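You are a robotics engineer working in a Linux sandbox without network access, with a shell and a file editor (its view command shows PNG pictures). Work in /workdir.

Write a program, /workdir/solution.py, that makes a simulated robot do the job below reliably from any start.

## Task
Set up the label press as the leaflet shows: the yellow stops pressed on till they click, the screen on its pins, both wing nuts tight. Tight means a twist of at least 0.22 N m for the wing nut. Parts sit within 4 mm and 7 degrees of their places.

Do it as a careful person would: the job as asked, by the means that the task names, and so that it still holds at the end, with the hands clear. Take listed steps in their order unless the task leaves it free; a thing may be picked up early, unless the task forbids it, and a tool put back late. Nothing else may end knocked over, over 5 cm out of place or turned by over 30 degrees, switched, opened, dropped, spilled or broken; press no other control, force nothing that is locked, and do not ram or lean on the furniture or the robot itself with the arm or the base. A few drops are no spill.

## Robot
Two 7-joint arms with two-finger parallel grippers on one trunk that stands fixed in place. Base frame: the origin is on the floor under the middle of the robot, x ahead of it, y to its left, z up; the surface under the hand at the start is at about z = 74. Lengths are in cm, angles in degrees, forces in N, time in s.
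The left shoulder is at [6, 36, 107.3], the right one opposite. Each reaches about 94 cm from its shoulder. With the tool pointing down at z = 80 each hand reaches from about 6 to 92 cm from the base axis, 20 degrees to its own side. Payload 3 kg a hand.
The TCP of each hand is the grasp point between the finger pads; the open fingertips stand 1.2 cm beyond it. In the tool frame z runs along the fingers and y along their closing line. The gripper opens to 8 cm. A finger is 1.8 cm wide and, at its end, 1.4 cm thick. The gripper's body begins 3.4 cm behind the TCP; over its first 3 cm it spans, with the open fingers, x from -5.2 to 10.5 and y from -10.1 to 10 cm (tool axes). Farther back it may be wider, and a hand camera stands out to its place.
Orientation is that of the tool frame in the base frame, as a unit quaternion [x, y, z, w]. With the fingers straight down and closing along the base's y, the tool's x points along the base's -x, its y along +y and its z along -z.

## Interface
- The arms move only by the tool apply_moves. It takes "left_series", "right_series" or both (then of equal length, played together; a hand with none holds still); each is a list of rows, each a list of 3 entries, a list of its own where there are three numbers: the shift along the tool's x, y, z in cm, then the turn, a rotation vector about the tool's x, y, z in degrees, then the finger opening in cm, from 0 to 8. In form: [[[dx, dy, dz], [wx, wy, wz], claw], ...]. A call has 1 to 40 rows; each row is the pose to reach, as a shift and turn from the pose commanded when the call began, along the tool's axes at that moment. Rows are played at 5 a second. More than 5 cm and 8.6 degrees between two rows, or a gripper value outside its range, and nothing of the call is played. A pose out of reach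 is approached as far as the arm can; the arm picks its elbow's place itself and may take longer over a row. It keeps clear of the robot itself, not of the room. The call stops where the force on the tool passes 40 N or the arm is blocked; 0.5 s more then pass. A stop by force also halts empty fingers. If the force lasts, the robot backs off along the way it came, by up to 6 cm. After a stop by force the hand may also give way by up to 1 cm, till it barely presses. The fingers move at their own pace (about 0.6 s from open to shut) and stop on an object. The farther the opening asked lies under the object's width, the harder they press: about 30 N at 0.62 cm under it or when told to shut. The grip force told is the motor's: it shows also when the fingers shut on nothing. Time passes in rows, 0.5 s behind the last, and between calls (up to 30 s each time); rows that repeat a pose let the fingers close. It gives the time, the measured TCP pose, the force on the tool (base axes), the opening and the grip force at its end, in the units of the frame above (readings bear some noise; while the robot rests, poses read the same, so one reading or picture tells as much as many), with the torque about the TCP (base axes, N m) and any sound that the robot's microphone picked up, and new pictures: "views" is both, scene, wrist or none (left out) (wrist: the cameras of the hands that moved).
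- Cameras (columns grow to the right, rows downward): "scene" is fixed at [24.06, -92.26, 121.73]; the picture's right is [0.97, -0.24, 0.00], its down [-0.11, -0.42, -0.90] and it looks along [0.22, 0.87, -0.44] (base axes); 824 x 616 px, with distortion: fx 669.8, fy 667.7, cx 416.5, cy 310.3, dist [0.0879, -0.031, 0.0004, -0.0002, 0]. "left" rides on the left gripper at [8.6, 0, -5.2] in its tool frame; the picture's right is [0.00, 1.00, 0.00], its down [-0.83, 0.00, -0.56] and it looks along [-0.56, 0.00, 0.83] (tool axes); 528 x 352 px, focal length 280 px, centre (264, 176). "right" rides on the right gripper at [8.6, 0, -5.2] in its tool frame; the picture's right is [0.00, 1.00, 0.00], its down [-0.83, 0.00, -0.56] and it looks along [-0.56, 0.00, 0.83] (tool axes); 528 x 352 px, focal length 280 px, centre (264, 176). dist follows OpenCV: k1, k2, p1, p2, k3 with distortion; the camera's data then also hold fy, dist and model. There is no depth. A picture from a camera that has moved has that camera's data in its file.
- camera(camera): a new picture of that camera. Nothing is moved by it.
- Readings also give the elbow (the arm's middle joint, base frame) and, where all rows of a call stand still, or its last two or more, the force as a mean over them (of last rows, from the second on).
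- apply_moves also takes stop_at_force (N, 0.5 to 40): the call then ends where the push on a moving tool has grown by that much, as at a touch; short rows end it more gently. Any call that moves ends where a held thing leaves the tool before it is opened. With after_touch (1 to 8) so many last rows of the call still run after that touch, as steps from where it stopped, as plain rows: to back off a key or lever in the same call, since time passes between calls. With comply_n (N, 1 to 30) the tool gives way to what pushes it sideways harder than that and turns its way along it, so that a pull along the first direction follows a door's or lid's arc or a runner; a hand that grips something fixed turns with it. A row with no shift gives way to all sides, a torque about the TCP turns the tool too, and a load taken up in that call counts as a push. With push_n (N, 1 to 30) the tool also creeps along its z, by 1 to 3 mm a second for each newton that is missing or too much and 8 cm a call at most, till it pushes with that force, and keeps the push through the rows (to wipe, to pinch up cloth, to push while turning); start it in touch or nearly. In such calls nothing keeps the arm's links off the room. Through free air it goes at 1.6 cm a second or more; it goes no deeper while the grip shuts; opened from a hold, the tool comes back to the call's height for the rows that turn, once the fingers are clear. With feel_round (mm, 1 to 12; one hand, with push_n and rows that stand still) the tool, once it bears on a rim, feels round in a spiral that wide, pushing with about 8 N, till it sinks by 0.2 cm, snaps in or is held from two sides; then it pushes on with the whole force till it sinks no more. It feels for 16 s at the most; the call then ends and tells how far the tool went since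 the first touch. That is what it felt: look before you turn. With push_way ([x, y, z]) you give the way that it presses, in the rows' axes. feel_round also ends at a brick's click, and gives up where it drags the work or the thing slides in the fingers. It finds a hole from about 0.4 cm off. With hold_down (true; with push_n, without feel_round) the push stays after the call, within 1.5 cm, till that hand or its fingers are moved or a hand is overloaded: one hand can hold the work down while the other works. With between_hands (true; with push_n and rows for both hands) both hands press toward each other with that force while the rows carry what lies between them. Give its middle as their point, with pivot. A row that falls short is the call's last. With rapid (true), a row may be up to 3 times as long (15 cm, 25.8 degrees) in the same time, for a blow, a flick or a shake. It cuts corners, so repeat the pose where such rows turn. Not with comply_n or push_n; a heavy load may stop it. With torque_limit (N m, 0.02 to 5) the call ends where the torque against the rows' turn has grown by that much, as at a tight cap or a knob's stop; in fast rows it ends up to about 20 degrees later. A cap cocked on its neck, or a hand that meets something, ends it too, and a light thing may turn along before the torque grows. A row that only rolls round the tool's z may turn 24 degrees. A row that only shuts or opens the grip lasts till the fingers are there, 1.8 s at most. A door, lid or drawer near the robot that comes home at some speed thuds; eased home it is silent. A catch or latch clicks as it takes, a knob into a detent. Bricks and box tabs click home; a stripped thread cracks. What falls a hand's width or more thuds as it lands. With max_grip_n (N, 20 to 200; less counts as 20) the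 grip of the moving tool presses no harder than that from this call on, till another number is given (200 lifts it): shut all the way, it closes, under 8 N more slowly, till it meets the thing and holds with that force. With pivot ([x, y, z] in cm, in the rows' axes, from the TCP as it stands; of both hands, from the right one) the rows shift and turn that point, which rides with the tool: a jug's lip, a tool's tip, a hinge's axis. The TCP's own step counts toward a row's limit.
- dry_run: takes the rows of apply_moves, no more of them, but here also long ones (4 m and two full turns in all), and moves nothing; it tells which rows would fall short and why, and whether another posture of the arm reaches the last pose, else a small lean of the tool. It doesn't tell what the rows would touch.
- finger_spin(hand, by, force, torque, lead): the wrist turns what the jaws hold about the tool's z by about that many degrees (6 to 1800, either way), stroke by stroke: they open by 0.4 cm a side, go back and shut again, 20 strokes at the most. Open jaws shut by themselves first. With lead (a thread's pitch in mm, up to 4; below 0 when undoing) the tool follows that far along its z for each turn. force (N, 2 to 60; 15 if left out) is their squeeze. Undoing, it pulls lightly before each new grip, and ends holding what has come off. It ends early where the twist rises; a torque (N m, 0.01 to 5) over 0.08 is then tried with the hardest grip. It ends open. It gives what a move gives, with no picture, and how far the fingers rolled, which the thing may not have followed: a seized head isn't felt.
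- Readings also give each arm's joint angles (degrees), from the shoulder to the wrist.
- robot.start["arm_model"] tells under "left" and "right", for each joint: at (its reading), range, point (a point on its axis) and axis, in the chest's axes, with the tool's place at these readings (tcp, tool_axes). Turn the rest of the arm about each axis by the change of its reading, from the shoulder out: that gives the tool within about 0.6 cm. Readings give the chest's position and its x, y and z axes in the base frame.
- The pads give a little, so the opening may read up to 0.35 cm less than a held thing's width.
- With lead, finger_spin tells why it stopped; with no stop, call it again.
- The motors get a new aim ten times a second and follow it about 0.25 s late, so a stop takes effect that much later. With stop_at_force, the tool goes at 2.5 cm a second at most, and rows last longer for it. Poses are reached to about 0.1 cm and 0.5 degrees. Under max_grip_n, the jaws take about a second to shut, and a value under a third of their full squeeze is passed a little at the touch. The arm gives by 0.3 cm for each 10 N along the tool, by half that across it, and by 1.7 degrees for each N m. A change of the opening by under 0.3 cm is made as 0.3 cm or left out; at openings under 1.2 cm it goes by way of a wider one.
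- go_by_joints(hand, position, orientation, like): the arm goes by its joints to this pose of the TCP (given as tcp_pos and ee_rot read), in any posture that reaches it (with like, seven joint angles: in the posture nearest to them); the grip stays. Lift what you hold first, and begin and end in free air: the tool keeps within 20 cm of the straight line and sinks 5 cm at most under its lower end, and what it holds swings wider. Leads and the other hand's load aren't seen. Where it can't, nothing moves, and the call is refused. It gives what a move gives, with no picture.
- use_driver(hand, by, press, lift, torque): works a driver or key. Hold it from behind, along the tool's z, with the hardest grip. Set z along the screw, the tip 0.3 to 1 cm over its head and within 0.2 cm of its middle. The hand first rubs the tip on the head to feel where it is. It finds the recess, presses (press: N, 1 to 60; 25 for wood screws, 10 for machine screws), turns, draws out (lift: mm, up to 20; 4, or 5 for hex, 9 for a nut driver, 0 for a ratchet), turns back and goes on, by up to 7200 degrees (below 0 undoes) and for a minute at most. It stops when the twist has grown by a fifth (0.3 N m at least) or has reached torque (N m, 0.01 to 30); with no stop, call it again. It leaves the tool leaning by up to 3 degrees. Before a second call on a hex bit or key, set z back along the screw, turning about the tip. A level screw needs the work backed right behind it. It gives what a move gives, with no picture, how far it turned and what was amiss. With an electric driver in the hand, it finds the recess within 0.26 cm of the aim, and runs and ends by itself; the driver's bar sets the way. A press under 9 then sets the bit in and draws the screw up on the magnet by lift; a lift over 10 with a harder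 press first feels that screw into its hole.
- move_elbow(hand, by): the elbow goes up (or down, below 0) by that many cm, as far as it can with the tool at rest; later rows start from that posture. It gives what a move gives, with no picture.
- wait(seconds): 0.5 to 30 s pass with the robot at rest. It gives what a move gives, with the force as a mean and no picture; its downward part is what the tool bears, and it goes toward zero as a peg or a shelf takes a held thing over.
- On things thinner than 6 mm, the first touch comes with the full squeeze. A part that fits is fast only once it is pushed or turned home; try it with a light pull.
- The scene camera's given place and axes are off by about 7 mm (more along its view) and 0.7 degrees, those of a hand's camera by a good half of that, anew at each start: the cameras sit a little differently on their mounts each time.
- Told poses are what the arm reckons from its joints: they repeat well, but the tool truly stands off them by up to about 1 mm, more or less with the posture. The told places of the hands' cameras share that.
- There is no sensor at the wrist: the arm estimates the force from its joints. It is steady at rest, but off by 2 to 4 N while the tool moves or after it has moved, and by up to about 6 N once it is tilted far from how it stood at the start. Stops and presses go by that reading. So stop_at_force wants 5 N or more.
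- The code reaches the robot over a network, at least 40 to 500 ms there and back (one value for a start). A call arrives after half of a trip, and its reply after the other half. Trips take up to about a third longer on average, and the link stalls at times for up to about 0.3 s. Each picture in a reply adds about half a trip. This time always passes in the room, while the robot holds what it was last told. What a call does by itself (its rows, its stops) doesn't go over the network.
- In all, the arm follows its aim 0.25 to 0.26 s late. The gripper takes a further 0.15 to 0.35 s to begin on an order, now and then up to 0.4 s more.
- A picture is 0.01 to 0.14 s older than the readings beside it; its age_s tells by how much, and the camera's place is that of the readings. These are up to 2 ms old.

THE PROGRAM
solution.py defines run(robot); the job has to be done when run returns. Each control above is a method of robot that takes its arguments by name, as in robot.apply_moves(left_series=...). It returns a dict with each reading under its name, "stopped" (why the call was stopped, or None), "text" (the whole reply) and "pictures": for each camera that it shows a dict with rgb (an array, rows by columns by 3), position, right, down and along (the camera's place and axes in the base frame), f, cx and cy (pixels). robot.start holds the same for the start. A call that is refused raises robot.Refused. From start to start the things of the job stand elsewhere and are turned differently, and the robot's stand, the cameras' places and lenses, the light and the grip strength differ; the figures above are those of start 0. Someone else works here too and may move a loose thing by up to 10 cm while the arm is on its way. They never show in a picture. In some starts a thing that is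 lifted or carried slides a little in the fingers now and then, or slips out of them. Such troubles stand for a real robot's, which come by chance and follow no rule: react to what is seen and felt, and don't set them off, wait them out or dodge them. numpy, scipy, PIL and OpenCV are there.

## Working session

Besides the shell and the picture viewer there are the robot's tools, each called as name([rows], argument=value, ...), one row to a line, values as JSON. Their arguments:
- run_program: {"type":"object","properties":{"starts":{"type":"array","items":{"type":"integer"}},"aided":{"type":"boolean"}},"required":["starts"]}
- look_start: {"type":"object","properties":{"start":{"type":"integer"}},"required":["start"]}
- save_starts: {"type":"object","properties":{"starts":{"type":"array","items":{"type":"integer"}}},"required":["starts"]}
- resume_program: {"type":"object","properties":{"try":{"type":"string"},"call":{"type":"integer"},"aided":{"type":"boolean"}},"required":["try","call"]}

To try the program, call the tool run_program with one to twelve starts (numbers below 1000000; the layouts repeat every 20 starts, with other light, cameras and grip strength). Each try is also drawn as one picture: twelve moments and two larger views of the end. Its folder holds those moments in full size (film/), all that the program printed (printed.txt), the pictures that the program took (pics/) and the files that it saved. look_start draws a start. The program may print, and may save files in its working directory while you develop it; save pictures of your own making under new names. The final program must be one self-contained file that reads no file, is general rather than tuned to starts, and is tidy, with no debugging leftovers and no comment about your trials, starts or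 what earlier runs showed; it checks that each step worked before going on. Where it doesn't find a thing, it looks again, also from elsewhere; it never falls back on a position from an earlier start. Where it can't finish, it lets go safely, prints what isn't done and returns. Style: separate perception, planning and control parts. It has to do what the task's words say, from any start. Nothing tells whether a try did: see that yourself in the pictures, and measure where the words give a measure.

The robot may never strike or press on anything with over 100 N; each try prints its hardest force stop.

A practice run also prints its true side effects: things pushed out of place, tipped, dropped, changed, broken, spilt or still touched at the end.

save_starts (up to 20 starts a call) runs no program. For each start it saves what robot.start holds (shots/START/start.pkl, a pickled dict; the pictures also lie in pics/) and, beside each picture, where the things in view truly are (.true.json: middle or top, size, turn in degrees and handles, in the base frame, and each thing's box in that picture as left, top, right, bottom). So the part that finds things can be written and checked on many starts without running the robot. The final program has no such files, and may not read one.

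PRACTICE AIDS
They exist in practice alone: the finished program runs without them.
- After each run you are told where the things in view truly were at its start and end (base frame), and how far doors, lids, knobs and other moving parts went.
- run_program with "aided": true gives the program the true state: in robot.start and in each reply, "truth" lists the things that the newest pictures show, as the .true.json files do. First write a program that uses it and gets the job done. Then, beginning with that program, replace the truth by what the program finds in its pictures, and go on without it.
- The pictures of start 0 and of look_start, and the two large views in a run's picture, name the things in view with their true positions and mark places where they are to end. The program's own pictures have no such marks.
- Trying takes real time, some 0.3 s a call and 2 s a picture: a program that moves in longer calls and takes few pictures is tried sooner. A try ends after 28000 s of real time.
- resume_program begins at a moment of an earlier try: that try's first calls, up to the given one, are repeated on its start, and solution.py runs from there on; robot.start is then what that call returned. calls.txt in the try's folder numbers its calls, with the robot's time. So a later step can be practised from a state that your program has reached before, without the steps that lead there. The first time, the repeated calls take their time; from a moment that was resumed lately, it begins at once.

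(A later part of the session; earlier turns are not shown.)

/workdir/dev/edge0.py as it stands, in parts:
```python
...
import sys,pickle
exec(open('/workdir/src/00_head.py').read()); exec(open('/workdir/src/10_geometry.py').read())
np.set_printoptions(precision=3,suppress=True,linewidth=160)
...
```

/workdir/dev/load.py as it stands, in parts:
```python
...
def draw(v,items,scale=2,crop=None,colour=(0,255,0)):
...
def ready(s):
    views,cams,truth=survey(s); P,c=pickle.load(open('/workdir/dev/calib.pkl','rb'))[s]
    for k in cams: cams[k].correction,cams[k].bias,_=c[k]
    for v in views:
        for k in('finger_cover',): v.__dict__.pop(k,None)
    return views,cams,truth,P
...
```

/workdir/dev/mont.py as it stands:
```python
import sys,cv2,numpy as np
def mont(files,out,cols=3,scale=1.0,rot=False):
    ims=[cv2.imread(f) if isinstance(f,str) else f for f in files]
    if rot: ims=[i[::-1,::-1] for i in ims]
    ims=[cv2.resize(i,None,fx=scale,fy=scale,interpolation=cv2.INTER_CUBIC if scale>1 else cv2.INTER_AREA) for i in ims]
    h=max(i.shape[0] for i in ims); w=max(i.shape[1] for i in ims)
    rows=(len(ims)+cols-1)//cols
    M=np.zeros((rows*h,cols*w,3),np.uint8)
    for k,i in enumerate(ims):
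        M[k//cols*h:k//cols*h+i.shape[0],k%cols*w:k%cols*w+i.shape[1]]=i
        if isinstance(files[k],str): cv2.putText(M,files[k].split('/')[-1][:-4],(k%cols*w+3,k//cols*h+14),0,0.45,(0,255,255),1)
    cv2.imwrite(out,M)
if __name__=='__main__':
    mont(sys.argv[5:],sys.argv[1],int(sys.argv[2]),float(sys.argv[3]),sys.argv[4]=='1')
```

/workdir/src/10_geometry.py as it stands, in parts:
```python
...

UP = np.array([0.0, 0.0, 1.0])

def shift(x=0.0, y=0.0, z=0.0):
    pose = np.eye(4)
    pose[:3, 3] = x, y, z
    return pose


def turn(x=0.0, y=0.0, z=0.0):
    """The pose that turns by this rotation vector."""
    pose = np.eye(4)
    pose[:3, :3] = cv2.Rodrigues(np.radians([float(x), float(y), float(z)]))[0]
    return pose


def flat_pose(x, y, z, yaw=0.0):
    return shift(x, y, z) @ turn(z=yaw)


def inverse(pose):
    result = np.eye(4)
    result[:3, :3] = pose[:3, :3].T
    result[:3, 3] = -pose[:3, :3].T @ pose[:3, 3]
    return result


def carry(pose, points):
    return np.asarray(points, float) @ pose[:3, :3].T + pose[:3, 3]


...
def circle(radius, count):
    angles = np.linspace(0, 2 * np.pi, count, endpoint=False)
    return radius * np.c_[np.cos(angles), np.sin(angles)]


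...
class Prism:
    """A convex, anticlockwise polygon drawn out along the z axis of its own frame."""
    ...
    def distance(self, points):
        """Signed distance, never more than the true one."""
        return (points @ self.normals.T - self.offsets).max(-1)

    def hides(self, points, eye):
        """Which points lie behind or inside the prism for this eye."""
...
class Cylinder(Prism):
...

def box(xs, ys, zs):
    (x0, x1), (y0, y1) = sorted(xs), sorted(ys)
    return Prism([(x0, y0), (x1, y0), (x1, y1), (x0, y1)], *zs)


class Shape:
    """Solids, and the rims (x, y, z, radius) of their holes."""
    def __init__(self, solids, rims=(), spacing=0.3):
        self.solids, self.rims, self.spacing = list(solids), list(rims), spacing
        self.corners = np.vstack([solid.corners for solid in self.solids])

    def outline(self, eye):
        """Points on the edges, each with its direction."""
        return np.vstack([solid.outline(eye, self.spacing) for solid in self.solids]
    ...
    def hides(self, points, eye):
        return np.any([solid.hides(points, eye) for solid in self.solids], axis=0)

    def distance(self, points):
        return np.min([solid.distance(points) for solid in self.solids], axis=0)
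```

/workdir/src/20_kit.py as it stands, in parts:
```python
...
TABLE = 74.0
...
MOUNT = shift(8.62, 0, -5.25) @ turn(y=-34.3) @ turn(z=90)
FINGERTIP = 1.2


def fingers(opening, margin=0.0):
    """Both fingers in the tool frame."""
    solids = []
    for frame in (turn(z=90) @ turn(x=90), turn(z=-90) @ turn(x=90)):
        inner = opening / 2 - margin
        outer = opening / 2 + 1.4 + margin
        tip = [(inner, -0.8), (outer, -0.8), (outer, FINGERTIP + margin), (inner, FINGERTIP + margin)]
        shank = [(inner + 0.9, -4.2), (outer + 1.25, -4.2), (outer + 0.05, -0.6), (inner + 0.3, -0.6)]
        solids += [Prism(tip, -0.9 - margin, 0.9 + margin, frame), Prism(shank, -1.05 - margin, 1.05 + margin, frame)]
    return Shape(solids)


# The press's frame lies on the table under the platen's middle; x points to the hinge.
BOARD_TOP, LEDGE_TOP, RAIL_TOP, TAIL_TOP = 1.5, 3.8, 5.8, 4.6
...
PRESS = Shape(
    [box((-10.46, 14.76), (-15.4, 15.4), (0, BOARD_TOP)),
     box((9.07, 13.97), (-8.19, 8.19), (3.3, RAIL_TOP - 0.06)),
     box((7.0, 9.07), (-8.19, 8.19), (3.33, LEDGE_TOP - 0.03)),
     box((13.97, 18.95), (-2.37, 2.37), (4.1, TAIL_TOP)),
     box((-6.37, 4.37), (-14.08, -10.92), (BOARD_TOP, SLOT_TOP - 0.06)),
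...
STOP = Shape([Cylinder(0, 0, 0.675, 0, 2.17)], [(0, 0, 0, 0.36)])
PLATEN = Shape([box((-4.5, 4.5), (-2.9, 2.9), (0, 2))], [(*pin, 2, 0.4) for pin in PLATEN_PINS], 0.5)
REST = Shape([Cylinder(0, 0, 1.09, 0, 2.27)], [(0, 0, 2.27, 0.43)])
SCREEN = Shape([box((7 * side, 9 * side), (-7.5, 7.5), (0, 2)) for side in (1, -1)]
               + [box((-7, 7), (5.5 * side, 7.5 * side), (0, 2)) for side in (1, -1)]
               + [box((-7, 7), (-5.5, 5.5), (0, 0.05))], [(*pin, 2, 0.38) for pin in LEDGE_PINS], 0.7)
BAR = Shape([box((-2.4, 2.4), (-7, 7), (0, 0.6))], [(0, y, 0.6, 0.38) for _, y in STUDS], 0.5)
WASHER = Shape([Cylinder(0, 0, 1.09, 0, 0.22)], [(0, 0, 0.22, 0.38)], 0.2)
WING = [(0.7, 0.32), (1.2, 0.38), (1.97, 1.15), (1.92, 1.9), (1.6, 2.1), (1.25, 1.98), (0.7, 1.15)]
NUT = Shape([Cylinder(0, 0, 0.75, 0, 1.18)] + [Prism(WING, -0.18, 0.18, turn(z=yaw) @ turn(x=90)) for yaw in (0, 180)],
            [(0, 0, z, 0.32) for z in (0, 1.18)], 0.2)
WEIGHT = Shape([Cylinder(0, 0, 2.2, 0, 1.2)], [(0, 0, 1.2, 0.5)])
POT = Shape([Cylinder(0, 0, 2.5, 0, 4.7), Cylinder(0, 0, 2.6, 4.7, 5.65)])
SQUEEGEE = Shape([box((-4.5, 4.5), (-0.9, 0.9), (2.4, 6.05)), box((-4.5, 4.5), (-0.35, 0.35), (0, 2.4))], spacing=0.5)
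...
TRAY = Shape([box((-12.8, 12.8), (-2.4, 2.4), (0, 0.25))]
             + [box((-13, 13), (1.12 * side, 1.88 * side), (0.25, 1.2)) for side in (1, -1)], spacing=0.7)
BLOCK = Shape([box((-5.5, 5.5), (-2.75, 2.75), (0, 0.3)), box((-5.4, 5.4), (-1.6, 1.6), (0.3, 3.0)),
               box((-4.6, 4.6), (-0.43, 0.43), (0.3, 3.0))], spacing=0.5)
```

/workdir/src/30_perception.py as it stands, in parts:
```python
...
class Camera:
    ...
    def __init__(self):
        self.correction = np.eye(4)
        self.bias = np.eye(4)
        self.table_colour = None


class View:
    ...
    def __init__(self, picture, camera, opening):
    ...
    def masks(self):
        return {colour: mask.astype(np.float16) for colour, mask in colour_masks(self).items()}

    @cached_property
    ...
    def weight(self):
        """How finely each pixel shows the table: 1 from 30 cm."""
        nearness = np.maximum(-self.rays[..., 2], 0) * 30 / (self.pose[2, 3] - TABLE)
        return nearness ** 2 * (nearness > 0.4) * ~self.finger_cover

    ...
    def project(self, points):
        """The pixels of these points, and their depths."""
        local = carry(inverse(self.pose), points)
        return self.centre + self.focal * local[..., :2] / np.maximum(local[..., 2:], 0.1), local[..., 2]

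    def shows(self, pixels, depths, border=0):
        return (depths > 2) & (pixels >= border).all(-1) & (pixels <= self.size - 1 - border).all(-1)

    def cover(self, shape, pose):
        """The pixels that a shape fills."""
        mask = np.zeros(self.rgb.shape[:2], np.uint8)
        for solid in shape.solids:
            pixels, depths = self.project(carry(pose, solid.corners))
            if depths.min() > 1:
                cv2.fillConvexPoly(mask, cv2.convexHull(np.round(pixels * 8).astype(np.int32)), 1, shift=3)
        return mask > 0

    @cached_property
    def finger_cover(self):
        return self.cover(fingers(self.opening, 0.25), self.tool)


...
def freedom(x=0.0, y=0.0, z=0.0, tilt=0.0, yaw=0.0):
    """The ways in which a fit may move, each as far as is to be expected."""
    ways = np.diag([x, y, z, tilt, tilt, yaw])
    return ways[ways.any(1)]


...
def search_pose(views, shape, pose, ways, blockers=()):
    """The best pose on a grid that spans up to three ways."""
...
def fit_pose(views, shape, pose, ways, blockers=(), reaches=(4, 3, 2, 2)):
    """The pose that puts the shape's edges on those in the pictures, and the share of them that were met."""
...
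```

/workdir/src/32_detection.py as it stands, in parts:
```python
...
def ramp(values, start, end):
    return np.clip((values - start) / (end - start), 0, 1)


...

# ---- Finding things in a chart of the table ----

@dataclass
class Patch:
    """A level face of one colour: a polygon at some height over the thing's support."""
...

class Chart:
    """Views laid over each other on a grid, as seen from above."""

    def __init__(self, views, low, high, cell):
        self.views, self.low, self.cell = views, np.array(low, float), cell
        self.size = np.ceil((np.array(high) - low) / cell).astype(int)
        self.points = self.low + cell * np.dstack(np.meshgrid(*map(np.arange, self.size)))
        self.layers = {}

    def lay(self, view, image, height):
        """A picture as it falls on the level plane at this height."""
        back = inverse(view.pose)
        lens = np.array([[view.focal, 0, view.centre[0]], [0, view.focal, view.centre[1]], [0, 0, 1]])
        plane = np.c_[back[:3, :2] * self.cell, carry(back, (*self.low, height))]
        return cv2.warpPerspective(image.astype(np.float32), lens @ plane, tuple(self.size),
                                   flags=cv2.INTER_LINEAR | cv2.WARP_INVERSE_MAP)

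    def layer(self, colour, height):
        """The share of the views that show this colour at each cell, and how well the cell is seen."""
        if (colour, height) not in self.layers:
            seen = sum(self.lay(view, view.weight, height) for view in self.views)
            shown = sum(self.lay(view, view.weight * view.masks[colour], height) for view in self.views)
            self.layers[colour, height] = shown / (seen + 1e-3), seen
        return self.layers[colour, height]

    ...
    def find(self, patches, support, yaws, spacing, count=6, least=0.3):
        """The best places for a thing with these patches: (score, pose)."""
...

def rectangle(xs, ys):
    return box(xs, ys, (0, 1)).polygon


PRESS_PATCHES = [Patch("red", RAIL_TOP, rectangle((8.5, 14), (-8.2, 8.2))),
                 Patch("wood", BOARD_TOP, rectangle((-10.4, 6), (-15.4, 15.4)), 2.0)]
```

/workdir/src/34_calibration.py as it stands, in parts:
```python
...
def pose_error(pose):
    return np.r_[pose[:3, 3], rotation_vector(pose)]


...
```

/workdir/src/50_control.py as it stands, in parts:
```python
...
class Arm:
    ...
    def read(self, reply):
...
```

View /tmp/m.png

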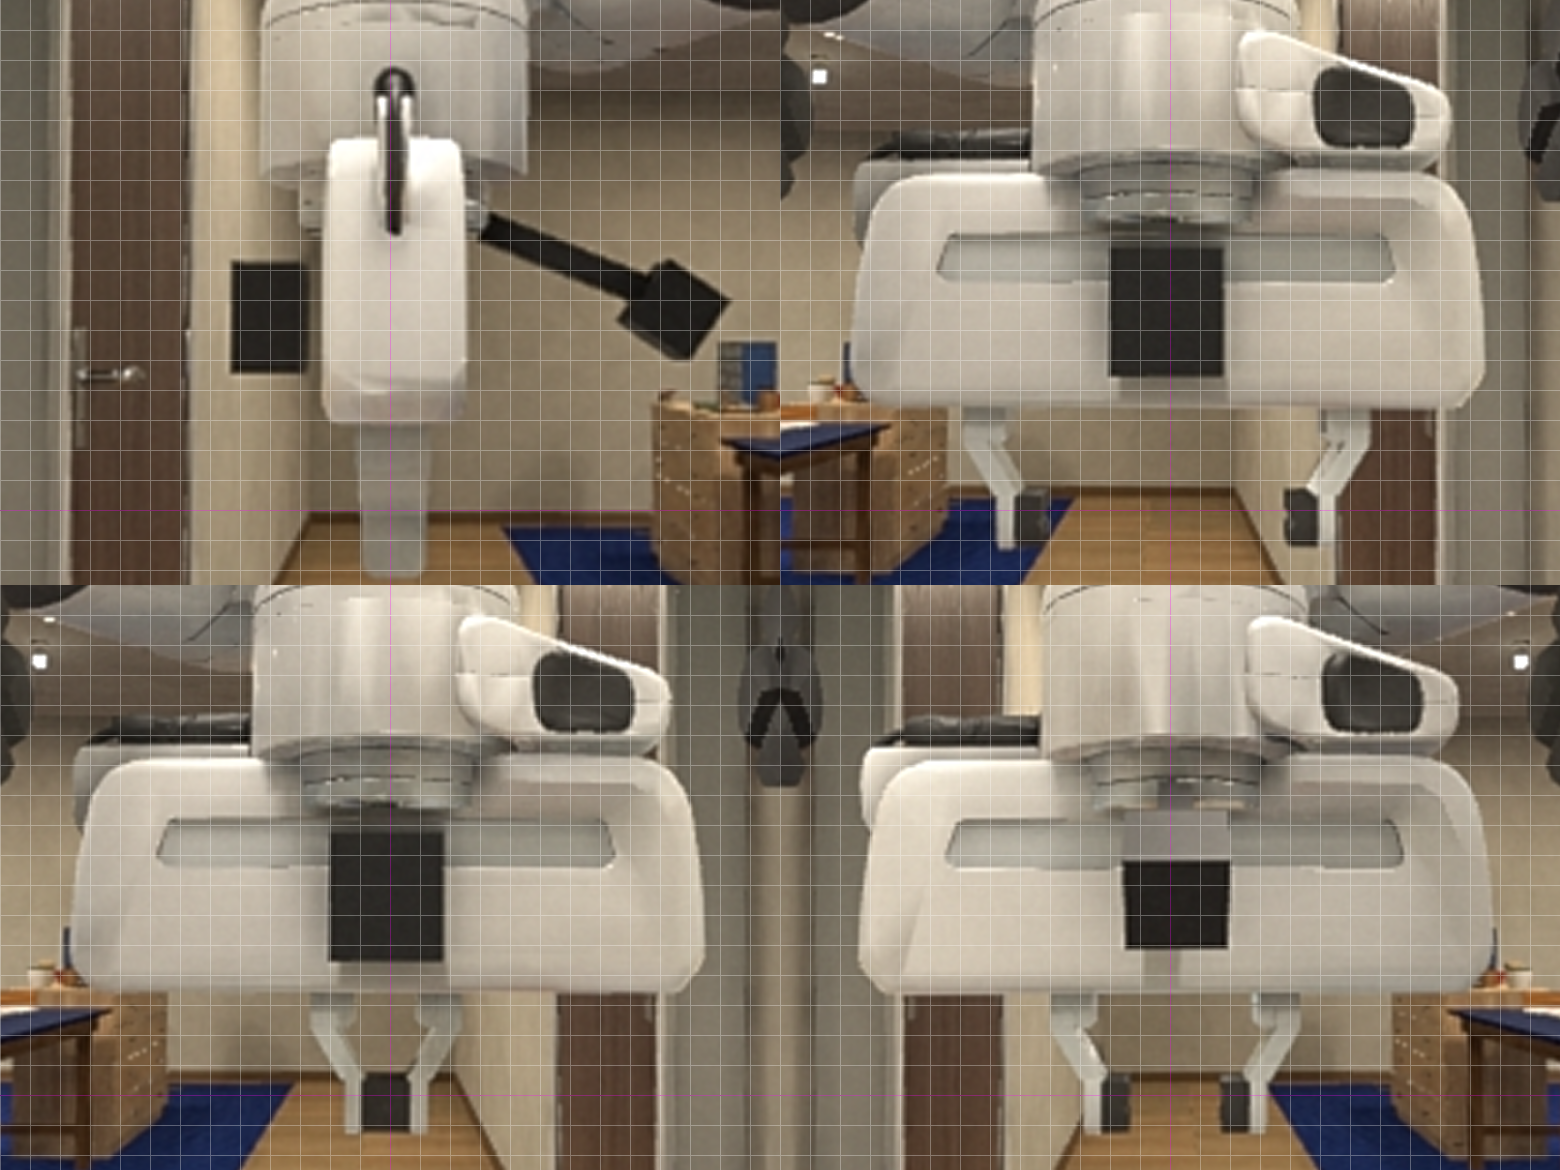

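```bash
cd /workdir; python3 - <<'E'
s=open('/workdir/src/20_kit.py').read()
s=s.replace('''# The press's frame lies''','''SIDEWAYS = turn(x=90)
HAND = Shape([box((-2.0, 2.0), (-10.2, 10.2), (-12.5, -3.45)), box((-5.2, -2.0), (-1.6, 1.6), (-8.3, -4.55)),
              Prism([(7.5, -6.35), (9.3, -8.4), (11.2, -7.0), (9.7, -4.95)], -1.35, 1.35, SIDEWAYS),
              Prism([(2.0, -10.5), (8.5, -7.8), (8.1, -6.8), (2.0, -9.3)], -0.6, 0.6, SIDEWAYS)])
WRIST = Shape([Cylinder(0, 0, 3.4, -11.2, -9), Cylinder(0, 0, 4.7, -30, -11.2), box((-2, 2), (-10, 10), (-16, -12.5))])


# The press's frame lies''')
s=s.replace("for yaw in (0, 180)],","for yaw in (90, -90)],").replace("[Prism(WING, -0.18, 0.18, turn(z=yaw) @ turn(x=90))","[Prism(WING, -0.18, 0.18, turn(z=yaw) @ SIDEWAYS)")
s=s.replace("turn(z=90) @ turn(x=90), turn(z=-90) @ turn(x=90)","turn(z=90) @ SIDEWAYS, turn(z=-90) @ SIDEWAYS").replace("SIDEWAYS = turn(x=90)\nHAND","HAND").replace("FINGERTIP = 1.2\n","SIDEWAYS = turn(x=90)\nFINGERTIP = 1.2\n")
s=s.replace("BLOCK = Shape([box((-5.5, 5.5), (-2.75, 2.75), (0, 0.3)), box((-5.4, 5.4), (-1.6, 1.6), (0.3, 3.0)),","BLOCK = Shape([box((-5.4, 5.4), (-2.8, 2.8), (0, 0.3)), box((-5.4, 5.4), (-1.6, 1.6), (0.3, 3.05)),").replace("(-0.43, 0.43), (0.3, 3.0))]","(-0.43, 0.43), (0.3, 3.05))]")
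s+='''LEAFLET = Shape([Prism([(0, 0), (0.3, 0), (14.6, 26.4), (14.3, 26.5)], -21, 21, SIDEWAYS)], spacing=1.5)
'''
open('/workdir/src/20_kit.py','w').write(s)
E
cat > /tmp/c1.py <<'E'
exec(open('/workdir/dev/load.py').read())
ims=[]
for s in (0,18):
    views,cams,truth,P=ready(s); print([t for t in truth if 'leaflet' in t['name']])
    vs=[views[i] for i in (2,5,8,11,13,19)]
    best=[]
    for top in (10,12,14,15,16,17,18):
        L=Shape([Prism([(0, 0), (0.3, 0), (top+.3, 26.4), (top, 26.5)], -21, 21, SIDEWAYS)], spacing=1.5)
        T=search_pose(vs,L,P@flat_pose(24,-2.5 if s==0 else -9,0,2 if s==0 else -3),freedom(2.5,2.5,yaw=3)); T,q=fit_pose(vs,L,T,freedom(1,1,yaw=1)); best.append((q,top,T,L)); print(top,round(q,2),pose_error(inverse(P)@T)[[0,1,5]])
    q,top,T,L=max(best,key=lambda b:b[0])
    ims+=[draw(v,[(L,T)],1) for v in vs[:3]]
mont(ims,'/tmp/m.png',3)
E
python3 /tmp/c1.py
```

```text
[{'name': 'label press leaflet', 'centre': [76.1, -5.4, 87.3], 'size': [42.0, 19.3, 26.5], 'yaw': -88.0, 'tilt': 0, 'foot_top_z': [74.0, 100.5]}]
10 0.56 [24.603 -2.951  2.395]
12 0.65 [24.598 -2.883  2.402]
14 0.79 [24.593 -2.802  2.403]
15 0.67 [24.591 -2.719  2.38 ]
16 0.63 [24.613 -3.238  2.415]
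17 0.71 [24.588 -2.59   2.431]
18 0.69 [24.584 -2.511  2.426]
[{'name': 'label press leaflet', 'centre': [83.2, -7.6, 87.3], 'size': [42.0, 19.3, 26.5], 'yaw': -93.0, 'tilt': 0, 'foot_top_z': [74.0, 100.5]}]
10 0.76 [26.867 -9.102 -3.39 ]
12 0.81 [26.867 -9.065 -3.382]
14 0.88 [26.867 -9.029 -3.388]
15 0.84 [26.87  -8.988 -3.394]
16 0.82 [26.875 -8.934 -3.359]
17 0.84 [26.879 -8.886 -3.327]
18 0.85 [26.883 -8.827 -3.331]
```

View /tmp/m.png

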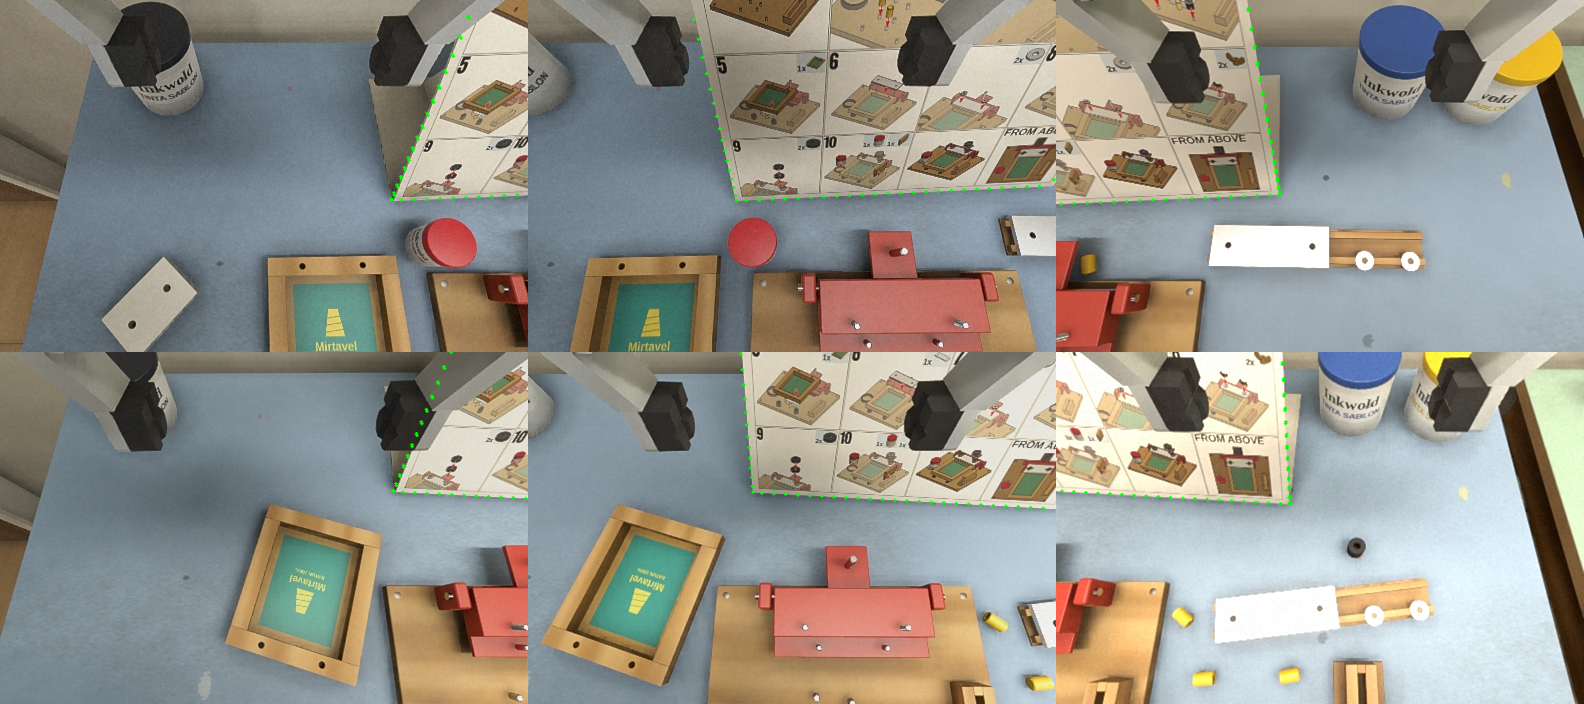

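```bash
cd /workdir; python3 - <<'E'
s=open('/workdir/src/20_kit.py').read()
s=s.replace("LEAFLET = Shape([Prism([(0, 0), (0.3, 0), (14.6, 26.4), (14.3, 26.5)], -21, 21, SIDEWAYS)], spacing=1.5)","LEAFLET = Shape([Prism([(0, 0), (0.4, 0), (14.4, 26.3), (14.0, 26.5)], -21, 21, SIDEWAYS), box((0.4, 19.3), (-21, 21), (0, 0.1))],\n                spacing=1.5)")
open('/workdir/src/20_kit.py','w').write(s)
s=open('/workdir/src/10_geometry.py').read()
s=s.replace("UP = np.array([0.0, 0.0, 1.0])","AHEAD, ACROSS, UP = np.eye(3)")
s=s.replace('''def box(xs, ys, zs):
    (x0, x1), (y0, y1) = sorted(xs), sorted(ys)
    return Prism([(x0, y0), (x1, y0), (x1, y1), (x0, y1)], *zs)
''','''def rectangle(xs, ys):
    (x0, x1), (y0, y1) = sorted(xs), sorted(ys)
    return np.array([(x0, y0), (x1, y0), (x1, y1), (x0, y1)], float)


def box(xs, ys, zs):
    return Prism(rectangle(xs, ys), *zs)
''')
s=s.replace('''        self.corners = np.vstack([solid.corners for solid in self.solids])
''','''        self.corners = np.vstack([solid.corners for solid in self.solids])
        self.middle = (self.corners.min(0) + self.corners.max(0)) / 2
        self.radius = np.linalg.norm(self.corners - self.middle, axis=1).max()
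''')
open('/workdir/src/10_geometry.py','w').write(s)
s=open('/workdir/src/32_detection.py').read()
a=s.index("@dataclass\nclass Patch"); b=s.index("class Chart")
s=s[:a]+s[b:]
s=s[:s.index("def rectangle")].rstrip()+"\n"
s=s.replace('''    def __init__(self, views, low, high, cell):
        self.views, self.low, self.cell = views, np.array(low, float), cell''','''    def __init__(self, views, low, high, cell, blockers=()):
        self.views, self.low, self.cell = views, np.array(low, float), cell
        self.weights = [view.weight * ~np.any([view.finger_cover] + [view.cover(*blocker) for blocker in blockers], axis=0)
                        for view in views]''')
s=s.replace('''            seen = sum(self.lay(view, view.weight, height) for view in self.views)
            shown = sum(self.lay(view, view.weight * view.masks[colour], height) for view in self.views)''','''            seen = sum(self.lay(view, weight, height) for view, weight in zip(self.views, self.weights))
            shown = sum(self.lay(view, weight * view.masks[colour], height) for view, weight in zip(self.views, self.weights))''')
a=s.index("    return {\n"); b=s.index("# ---- Finding")
s=s[:a]+'''    yellow = ramp(blue + 1.3 * red, -0.2, -0.36) * ramp(blue, -0.45, -0.65) * ramp(red, -0.05, 0.05)
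    glint = ramp(light, 0.2, 0.35) * ramp(warmth, 0.1, 0.2) * ramp(red, 0.3, 0.22)
    return {
        "table": table,
        "other": 1 - table,
        "red": ramp(red + 0.8 * blue, 0.25, 0.4) * ramp(red, 0.35, 0.5),
        "wood": ramp(blue, -0.25, -0.35) * ramp(red, 0.15, 0.25) * ramp(red + 0.8 * blue, 0.4, 0.25) * (1 - yellow),
        "yellow": yellow,
        "brass": np.maximum(yellow, glint),
        "green": ramp(red, -0.2, -0.35) * ramp(blue, 0.1, 0.0),
        "pale": ramp(warmth, 0.06, 0.12) * ramp(warmth, 0.62, 0.5) * ramp(light, -0.7, -0.4) * ramp(red, -0.05, 0.0),
        "dark": np.maximum(ramp(light, -0.6, -0.9), ramp(red, 0.02, 0.07) * ramp(light, 0.0, -0.25))
                * ramp(warmth, 0.4, 0.27) * ramp(red, -0.2, -0.1),
    }


'''+s[b:]
open('/workdir/src/32_detection.py','w').write(s)
s=open('/workdir/src/30_perception.py').read()
s=s.replace("(nearness > 0.4) * ~self.finger_cover","(nearness > 0.4)")
s=s.replace('''            pixels, depths = self.project(carry(pose, solid.corners))
            if depths.min() > 1:
                cv2''','''            pixels, depths = self.project(carry(pose, solid.corners))
            if depths.min() < 1 < depths.max():
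                pixels, depths = self.project(carry(pose, solid.outline(solid.corners[0], 0.5)[:, :3]))
            pixels = pixels[depths > 1]
            if len(pixels) > 2:
                cv2''')
open('/workdir/src/30_perception.py','w').write(s)
E
cat > src/22_kinds.py <<'E'


# ---- How each kind of thing looks, rests and can be held ----

@dataclass
class Patch:
    """A level face of one colour, at some height over the thing's support. A halo round it lacks that colour."""
    colour: str
    height: float
    polygon: np.ndarray
    halo: float = 0.0


@dataclass
class Stance:
    """A way of resting: the thing's pose over a spot on its support, and its look from above."""
    pose: np.ndarray
    patches: list
    period: float


@dataclass
class Grip:
    """The tool's pose in the thing's frame, and the width between the fingers."""
    pose: np.ndarray
    width: float


@dataclass(eq=False)
class Kind:
    name: str
    shape: Shape
    colour: str
    stances: list
    twins: int = 1
    grips: list = field(default_factory=list)
    count: int = 1

    def __post_init__(self):
        self.turns = np.array([turn(z=360 * step / self.twins) for step in range(self.twins)])
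        outline, grips = self.shape.outline(np.zeros(3))[:, :3], []
        for grip in self.grips:
            known = any(np.abs(self.turns @ other.pose - grip.pose).max((1, 2)).min() < 1e-3 for other in grips)
            if not known and HAND.distance(carry(inverse(grip.pose), outline)).min() > 0.3:
                grips.append(grip)
        self.grips = grips


def slab(length, width):
    return rectangle((-length / 2, length / 2), (-width / 2, width / 2))


def upright(patches, period):
    return Stance(np.eye(4), patches, period)


def tipped(shape, rotation, patches, period):
    corners = carry(rotation, shape.corners)
    middle = (corners.min(0) + corners.max(0)) / 2
    return Stance(shift(-middle[0], -middle[1], -corners[:, 2].min()) @ rotation, patches, period)


def grip_along(point, width, axis, back):
    """The fingers close along the axis at this point; the hand lies toward back."""
    pose = shift(*point)
    pose[:3, :3] = np.c_[np.cross(axis, -back), axis, -back]
    return Grip(pose, width)


def straight(points, width, axis=ACROSS, back=UP):
    return [grip_along(point, width, side * axis, back) for point in points for side in (1, -1)]


def slanted(shape, point, width, axis, ups):
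    """Grips that serve two stances, a quarter turn apart, with the hand leaning either way."""
    grips = []
    for (first, second), (angle, heights) in itertools.product(itertools.permutations(ups), [(52, (1.58, 1.8)), (58, (1.8, 1.62))]):
        lifts = [max(0, height - ((point - shape.corners) @ up).max()) * up for up, height in zip((first, second), heights)]
        back = np.cos(np.radians(angle)) * first + np.sin(np.radians(angle)) * second
        side = np.sign(np.cross(axis, -back) @ first)
        grips.append(grip_along(point + sum(lifts), width, side * axis, back))
    return grips


def barrel_grips(shape, width, height, ends):
    """Grips on a thing that stands on one of its ends or lies on its side."""
    middle, lying = shape.middle, max(0, FINGERTIP + 0.12 - np.abs(shape.corners[:, 0]).max())
    grips = straight([(lying, 0, height)], width, back=AHEAD)
    for end in ends:
        grips += straight([middle + 0.85 * end * UP], width, back=end * UP)
        grips += slanted(shape, np.array([0, 0, height]), width, ACROSS, [AHEAD, end * UP])
    return grips


LYING, UPSIDE_DOWN = turn(y=90), turn(y=180)
NUT_OUTLINE = np.array([(-1.05, 0.75), (-0.7, 1.15), (0.1, 1.95), (0.9, 1.9), (1.0, 1.3), (0.1, 0.7)])
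NUT_OUTLINE = np.vstack([NUT_OUTLINE, NUT_OUTLINE[::-1] * (1, -1)])
STOP_END = [Patch("yellow", height, circle(0.62, 16), 0.9) for height in (0.3, 2.0)]
SCREEN_FRAME = np.vstack([slab(18, 15), slab(18, 15)[:1], slab(14, 11)[:1], slab(14, 11)[::-1]])

STOPS = Kind("yellow stop", STOP, "yellow",
             [upright(STOP_END, 0), tipped(STOP, LYING, [Patch("yellow", 0.75, slab(2.15, 1.25), 0.9)], 180),
              tipped(STOP, UPSIDE_DOWN, STOP_END, 0)],
             24, barrel_grips(STOP, 1.35, 1.08, (1, -1)), 3)
PLATENS = Kind("platen", PLATEN, "pale", [upright([Patch("pale", 2, slab(9, 5.8), 2), Patch("other", 0, slab(9, 5.8), 2)], 180)],
               2, straight([(0, 0, 1.9)], 5.8))
RESTS = Kind("rubber rest", REST, "dark",
             [upright([Patch("dark", height, circle(1.08, 16), 1.2) for height in (0.1, 2.27)], 0),
              tipped(REST, LYING, [Patch("dark", 1.2, slab(2.3, 2.1), 1.2)], 180)],
             24, barrel_grips(REST, 2.18, 1.13, (1,)), 2)
SCREENS = Kind("screen", SCREEN, "other", [upright([Patch("green", 0, slab(12, 9), 2), Patch("wood", 2, SCREEN_FRAME, 2)], 180)],
               1, straight([(0, 6.5, 1.9), (0, -6.5, 1.9)], 2.0) + straight([(-8, 0, 1.9), (8, 0, 1.9)], 2.0, AHEAD))
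BARS = Kind("clamp bar", BAR, "pale", [upright([Patch("pale", 0.6, slab(4.8, 14), 2)], 180)],
            2, straight([(0, 0, FINGERTIP + 0.12)], 4.8, AHEAD))
WASHERS = Kind("washer", WASHER, "pale", [upright([Patch("pale", 0.22, circle(1.08, 16), 0.9)], 0)],
               24, straight([(0, 0, FINGERTIP + 0.04)], 2.18), 2)
NUTS = Kind("wing nut", NUT, "brass",
            [upright([Patch("brass", 1.3, slab(0.9, 3.8), 0.9)], 180), tipped(NUT, LYING, [Patch("brass", 0.85, NUT_OUTLINE, 0.8)], 360)],
            2, barrel_grips(NUT, 3.95, 1.3, (1,)), 2)
WEIGHTS = Kind("counterweight", WEIGHT, "dark", [upright([Patch("dark", height, circle(2.2, 24), 1.5) for height in (0.1, 1.2)], 0)],
               24, straight([(0, 0, FINGERTIP + 0.2)], 4.4), 2)
POTS = Kind("ink pot", POT, "other", [upright([Patch("red", 5.65, circle(2.6, 24), 1.5), Patch("other", 0, circle(2.4, 24))], 0)],
            24, straight([(0, 0, 5.4)], 5.2))
SQUEEGEES = Kind(
    "squeegee", SQUEEGEE, "other",
    [upright([Patch("wood", 5.9, slab(9, 1.7), 2), Patch("wood", 3, slab(9, 1.7), 2)], 180),
     tipped(SQUEEGEE, SIDEWAYS, [Patch("wood", 1.7, rectangle((-4.5, 4.5), (-3, 0.6)), 1.5),
                                 Patch("green", 1.2, rectangle((-4.5, 4.5), (0.7, 3)), 1.5)], 360),
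     tipped(SQUEEGEE, LYING, [Patch("wood", 9, rectangle((-0.6, 3), (-0.9, 0.9)), 1.5),
                              Patch("green", 9, rectangle((-3, -0.7), (-0.35, 0.35)), 1.0)], 360)],
    2, straight([(0, 0, 5.4)], 1.8) + straight([(0, 0.45, 3.02)], 6.05, UP, ACROSS) + straight([(3.5, 0, 4.2)], 1.8, ACROSS, AHEAD)
    + slanted(SQUEEGEE, np.array([2.6, 0, 4.3]), 1.8, ACROSS, [UP, AHEAD])
    + [grip for side in (1, -1) for grip in slanted(SQUEEGEE, np.array([2.2, 0, 3.02]), 6.05, UP, [side * ACROSS, AHEAD])])

PRESSES = Kind("press", PRESS, "other", [upright([Patch("red", RAIL_TOP, rectangle((8.5, 14), (-8.2, 8.2))),
                                                  Patch("wood", BOARD_TOP, rectangle((-10.4, 6), (-15.4, 15.4)), 2)], 360)])
LEAFLETS = Kind("leaflet", LEAFLET, "other", [upright([Patch("other", 0, rectangle((0, 4), (-21, 21))),
                                                       Patch("table", 0, rectangle((-2, 0), (-21, 21)))], 360)])
TRAYS = Kind("tray", TRAY, "other", [upright([Patch("other", 0.8, slab(26, 4.6), 1.5)], 180)])
BLOCKS = Kind("slotted block", BLOCK, "wood", [upright([Patch("wood", 0.3, slab(10.8, 5.6), 1.5), Patch("wood", 3, slab(10.8, 3.2))], 180)])
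E
cat > src/33_things.py <<'E'


@dataclass(eq=False)
class Thing:
    kind: Kind
    pose: np.ndarray
    quality: float = 0.0
    fitted: bool = False

    @property
    def body(self):
        return self.kind.shape, self.pose

    @property
    def middle(self):
        return carry(self.pose, self.kind.shape.middle)


def views_of(views, point, count):
    """The views that show this point most finely."""
    ranked = []
    for view in views:
        pixel, depth = view.project(point)
        if view.shows(pixel, depth, 8) and not view.finger_cover[int(pixel[1]), int(pixel[0])]:
            ranked.append((np.linalg.norm(point - view.pose[:3, 3]), view))
    return [view for _, view in sorted(ranked, key=lambda entry: entry[0])[:count]]


def colour_share(views, kind, pose, blockers):
    """How much of the thing's outline is filled with its colour."""
    shown = total = 0.0
    for view in views:
        inside = view.cover(kind.shape, pose) & ~view.finger_cover
        for shape, place in blockers:
            if inside.any() and shape.hides(carry(inverse(place) @ pose, [kind.shape.middle]), carry(inverse(place), view.pose[:3, 3]))[0]:
                inside &= ~view.cover(shape, place)
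        shown, total = shown + view.masks[kind.colour][inside].sum(dtype=float), total + inside.sum()
    return shown / max(total, 1)


def settle(views, kind, pose, blockers, span=0.4):
    """A thing that rests on something level, fitted to the views."""
    spin = 0 if kind.twins > 2 and abs(pose[2, 2]) > 0.9 else min(12.0, 30 / kind.shape.radius)
    pose = search_pose(views, kind.shape, pose, freedom(span, span, yaw=spin), blockers)
    pose, quality = fit_pose(views, kind.shape, pose, freedom(0.3, 0.3, yaw=spin), blockers, (3, 2, 2))
    return Thing(kind, pose, quality * min(1.0, 1.25 * colour_share(views, kind, pose, blockers)))


def find_things(chart, kind, supports, blockers, count):
    """What the chart offers of this kind, the likeliest first."""
    found = []
    for stance, support in itertools.product(kind.stances, supports):
        yaws = np.arange(0, stance.period, min(20, 60 // kind.shape.radius)) if stance.period else [0]
        for score, place in chart.find(stance.patches, support, yaws, 0.9 * kind.shape.radius, count + 2):
            pose = place @ stance.pose
            thing = settle(views_of(chart.views, carry(pose, kind.shape.middle), 4), kind, pose, blockers, chart.cell + 0.15)
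            thing.score = score
            thing.quality *= np.sqrt(min(1.0, 1.25 * score))
            found.append(thing)
    best = []
    for thing in sorted(found, key=lambda thing: -thing.quality):
        if all(np.linalg.norm(thing.middle - other.middle) > 0.9 * kind.shape.radius for other in best):
            best.append(thing)
    return best
E
cat > /tmp/c1.py <<'E'
exec(open('/workdir/dev/load.py').read())
NM={'yellow stop':'yellow lay stop','platen':'white platen','rubber rest':'rubber screen rest','screen':'printing screen','washer':'thick washer'}
for s in map(int,sys.argv[1:]):
    views,cams,truth,P=ready(s); sv=[v for v in views if v.tag=='survey']; t0=time.time()
    known=[(PRESS,P)]; out=[]
    lo,hi=P[:2,3]+(-21,-62),P[:2,3]+(40,62)
    for kind,sup in((LEAFLETS,0),(SCREENS,0),(BARS,1.2),(TRAYS,0),(WASHERS,1.2),(BLOCKS,0),(PLATENS,0),(POTS,0),(SQUEEGEES,0),(WEIGHTS,0),(RESTS,0),(STOPS,0),(NUTS,0)):
        mask=[b for b in known if not(kind is TRAYS and b[0] is BAR or kind is WASHERS and b[0] is TRAY)]
        ch=Chart(sv,lo,hi,0.5 if kind.shape.radius>4 else 0.25,mask)
        f=find_things(ch,kind,[TABLE+sup],known,kind.count)
        tr=[np.array(t['centre']) for t in truth if t['name']==NM.get(kind.name,kind.name)]
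        o=kind.name.split()[-1][:5]+':'
        for i,th in enumerate(f[:kind.count+1]):
            d=min([np.linalg.norm(th.middle[:2]-c[:2]) for c in tr],default=0)
            o+=('|' if i==kind.count else ' ')+f'{th.quality*100:.0f}'+('!' if (d>0.5)==(i<kind.count) and tr else '')
        out.append(o); known+=[th.body for th in f[:kind.count] if th.quality>0.2]
    print(s,*out,f'{time.time()-t0:.0f}s',flush=True)
E
(OMP_NUM_THREADS=1 python3 /tmp/c1.py 0 1 2 3 4 5 6 7 8 9 > /tmp/o1 2>&1 &) ; OMP_NUM_THREADS=1 python3 /tmp/c1.py 10 11 12 13 14 15 16 17 18 19 >/tmp/o2 2>&1; sleep 10; cat /tmp/o1 /tmp/o2
```

```text
0 leafl: 77|20 scree: 86 bar: 93|13 tray: 69|16 washe: 96 92|27 block: 91|5 plate: 88|13 pot: 75|14 squee: 77|19 count: 88 84|10 rest: 95 94|36 stop: 87 79 76|26 nut: 70 65 6s
1 leafl: 6|3 scree: 75 bar: 70|25 tray: 65|22 washe: 93 86|36 block: 89|13 plate: 96|13 pot: 66|32 squee: 73|39 count: 79 78|5 rest: 88 75|23 stop: 71 67 62|32 nut: 64 41|27 6s
2 leafl: 21|0 scree: 81 bar: 24!|24 tray: 30|25 washe: 35! 26!|19 block: 90|7 plate: 86|21 pot: 65|18 squee: 73|35 count: 92 83|8 rest: 78 73|19 stop: 78 66 42!|40 nut: 54 12!|10 6s
3 leafl: 86|11 scree: 89 bar: 76|8 tray: 64|8 washe: 83 82|28 block: 86|8 plate: 97|17 pot: 68|27 squee: 71|37 count: 91 85|14 rest: 79 79|7 stop: 65 61 59|40 nut: 60 47 7s
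4 leafl: 72|8 scree: 78 bar: 71|17 tray: 69|16 washe: 70 70|17 block: 86|5 plate: 83|12 pot: 61|12 squee: 63|29 count: 84 78|10 rest: 57 53|49 stop: 76 68 54|28 nut: 47 31|18 7s
5 leafl: 88|3 scree: 86 bar: 83|15 tray: 65|24 washe: 93 93|26 block: 86|7 plate: 97|21 pot: 74|16 squee: 69|26 count: 89 86|12 rest: 92 79|37 stop: 80 77 72|28 nut: 58 46|6 7s
6 leafl: 53|3 scree: 87 bar: 77|21 tray: 80|27 washe: 97 95|16 block: 93|14 plate: 99|15 pot: 67|25 squee: 17!|15 count: 92 90|4 rest: 89 83|15 stop: 73 68 56|32 nut: 57 46|23 7s
7 leafl: 74|9 scree: 79 bar: 85|18 tray: 64|27 washe: 94 92|14 block: 87|8 plate: 84|11 pot: 63|16 squee: 24!|22 count: 79 79|7 rest: 69 62|23 stop: 84 70 53|14 nut: 57 36|4 6s
8 leafl: 17|0 scree: 92 bar: 84|12 tray: 64|36 washe: 90 87|18 block: 89|7 plate: 96|20 pot: 77|26 squee: 73|46 count: 99 89|5 rest: 85 81|9 stop: 79 70 50|44 nut: 80 74|34 6s
9 leafl: 10|0 scree: 90 bar: 89|31 tray: 83|28 washe: 93 81|18 block: 94|11 plate: 91|21 pot: 70|27 squee: 78|18 count: 99 90|4 rest: 92 81|17 stop: 85 83 70|39 nut: 62 60|15 6s
10 leafl: 86|11 scree: 90 bar: 87|21 tray: 67|17 washe: 94 92|20 block: 92|5 plate: 98|15 pot: 70|18 squee: 66|25 count: 91 87|3 rest: 90 83|42 stop: 78 70 59|44 nut: 69 49|16 6s
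11 leafl: 6|0 scree: 88 bar: 83|35 tray: 69|34 washe: 89 88|23 block: 85|6 plate: 89|18 pot: 69|22 squee: 69|35 count: 87 79|6 rest: 81 76|20 stop: 71 64 59|33 nut: 57 45|15 6s
12 leafl: 22|0 scree: 90 bar: 74|21 tray: 73|22 washe: 77 73|15 block: 86|4 plate: 90|32 pot: 72|23 squee: 64|20 count: 92 86|6 rest: 76 69|5 stop: 74 72 61|29 nut: 51 47|18 6s
13 leafl: 21|0 scree: 78 bar: 30!|18 tray: 32|22 washe: 22! 22!|20 block: 92|11 plate: 88|15 pot: 74|29 squee: 70|33 count: 90 87|15 rest: 92 75|20 stop: 88 76 73|43 nut: 78 68|16 7s
14 leafl: 20|0 scree: 82 bar: 27!|17 tray: 37|34 washe: 33! 23!|22 block: 6|6 plate: 90|23 pot: 73|18 squee: 75|31 count: 95 91|13 rest: 92 75|17 stop: 88 74 67 nut: 0! 5s
15 leafl: 83|16 scree: 72 bar: 81|16 tray: 56|10 washe: 88 87|19 block: 87|14 plate: 84|12 pot: 69|12 squee: 48|26 count: 84 73|3 rest: 76 60|19 stop: 77 63 59|38 nut: 58 41|7 7s
16 leafl: 18|0 scree: 91 bar: 90|29 tray: 72|36 washe: 95 95|25 block: 93|13 plate: 86|32 pot: 72|39 squee: 71|38 count: 94 93|12 rest: 87 86|20 stop: 85 83 71|26 nut: 69 65|18 7s
17 leafl: 80|17 scree: 82 bar: 97|16 tray: 78|16 washe: 97 96|24 block: 85|4 plate: 95|13 pot: 71|20 squee: 79|24 count: 97 95|5 rest: 92 89|25 stop: 89 88 81|41 nut: 73 68|5 6s
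18 leafl: 72|0 scree: 81 bar: 78|19 tray: 61|14 washe: 82 79|15 block: 86|4 plate: 86|14 pot: 73|18 squee: 30!|23 count: 95 88|10 rest: 87 70|26 stop: 77 73 65|23 nut: 64 32 6s
19 leafl: 14|0 scree: 90 bar: 73|19 tray: 80|35 washe: 96 92|16 block: 92|8 plate: 93|12 pot: 68|38 squee: 66|43 count: 94 88|16 rest: 92 87|18 stop: 75 75 69|43 nut: 73 53|21 6s
```

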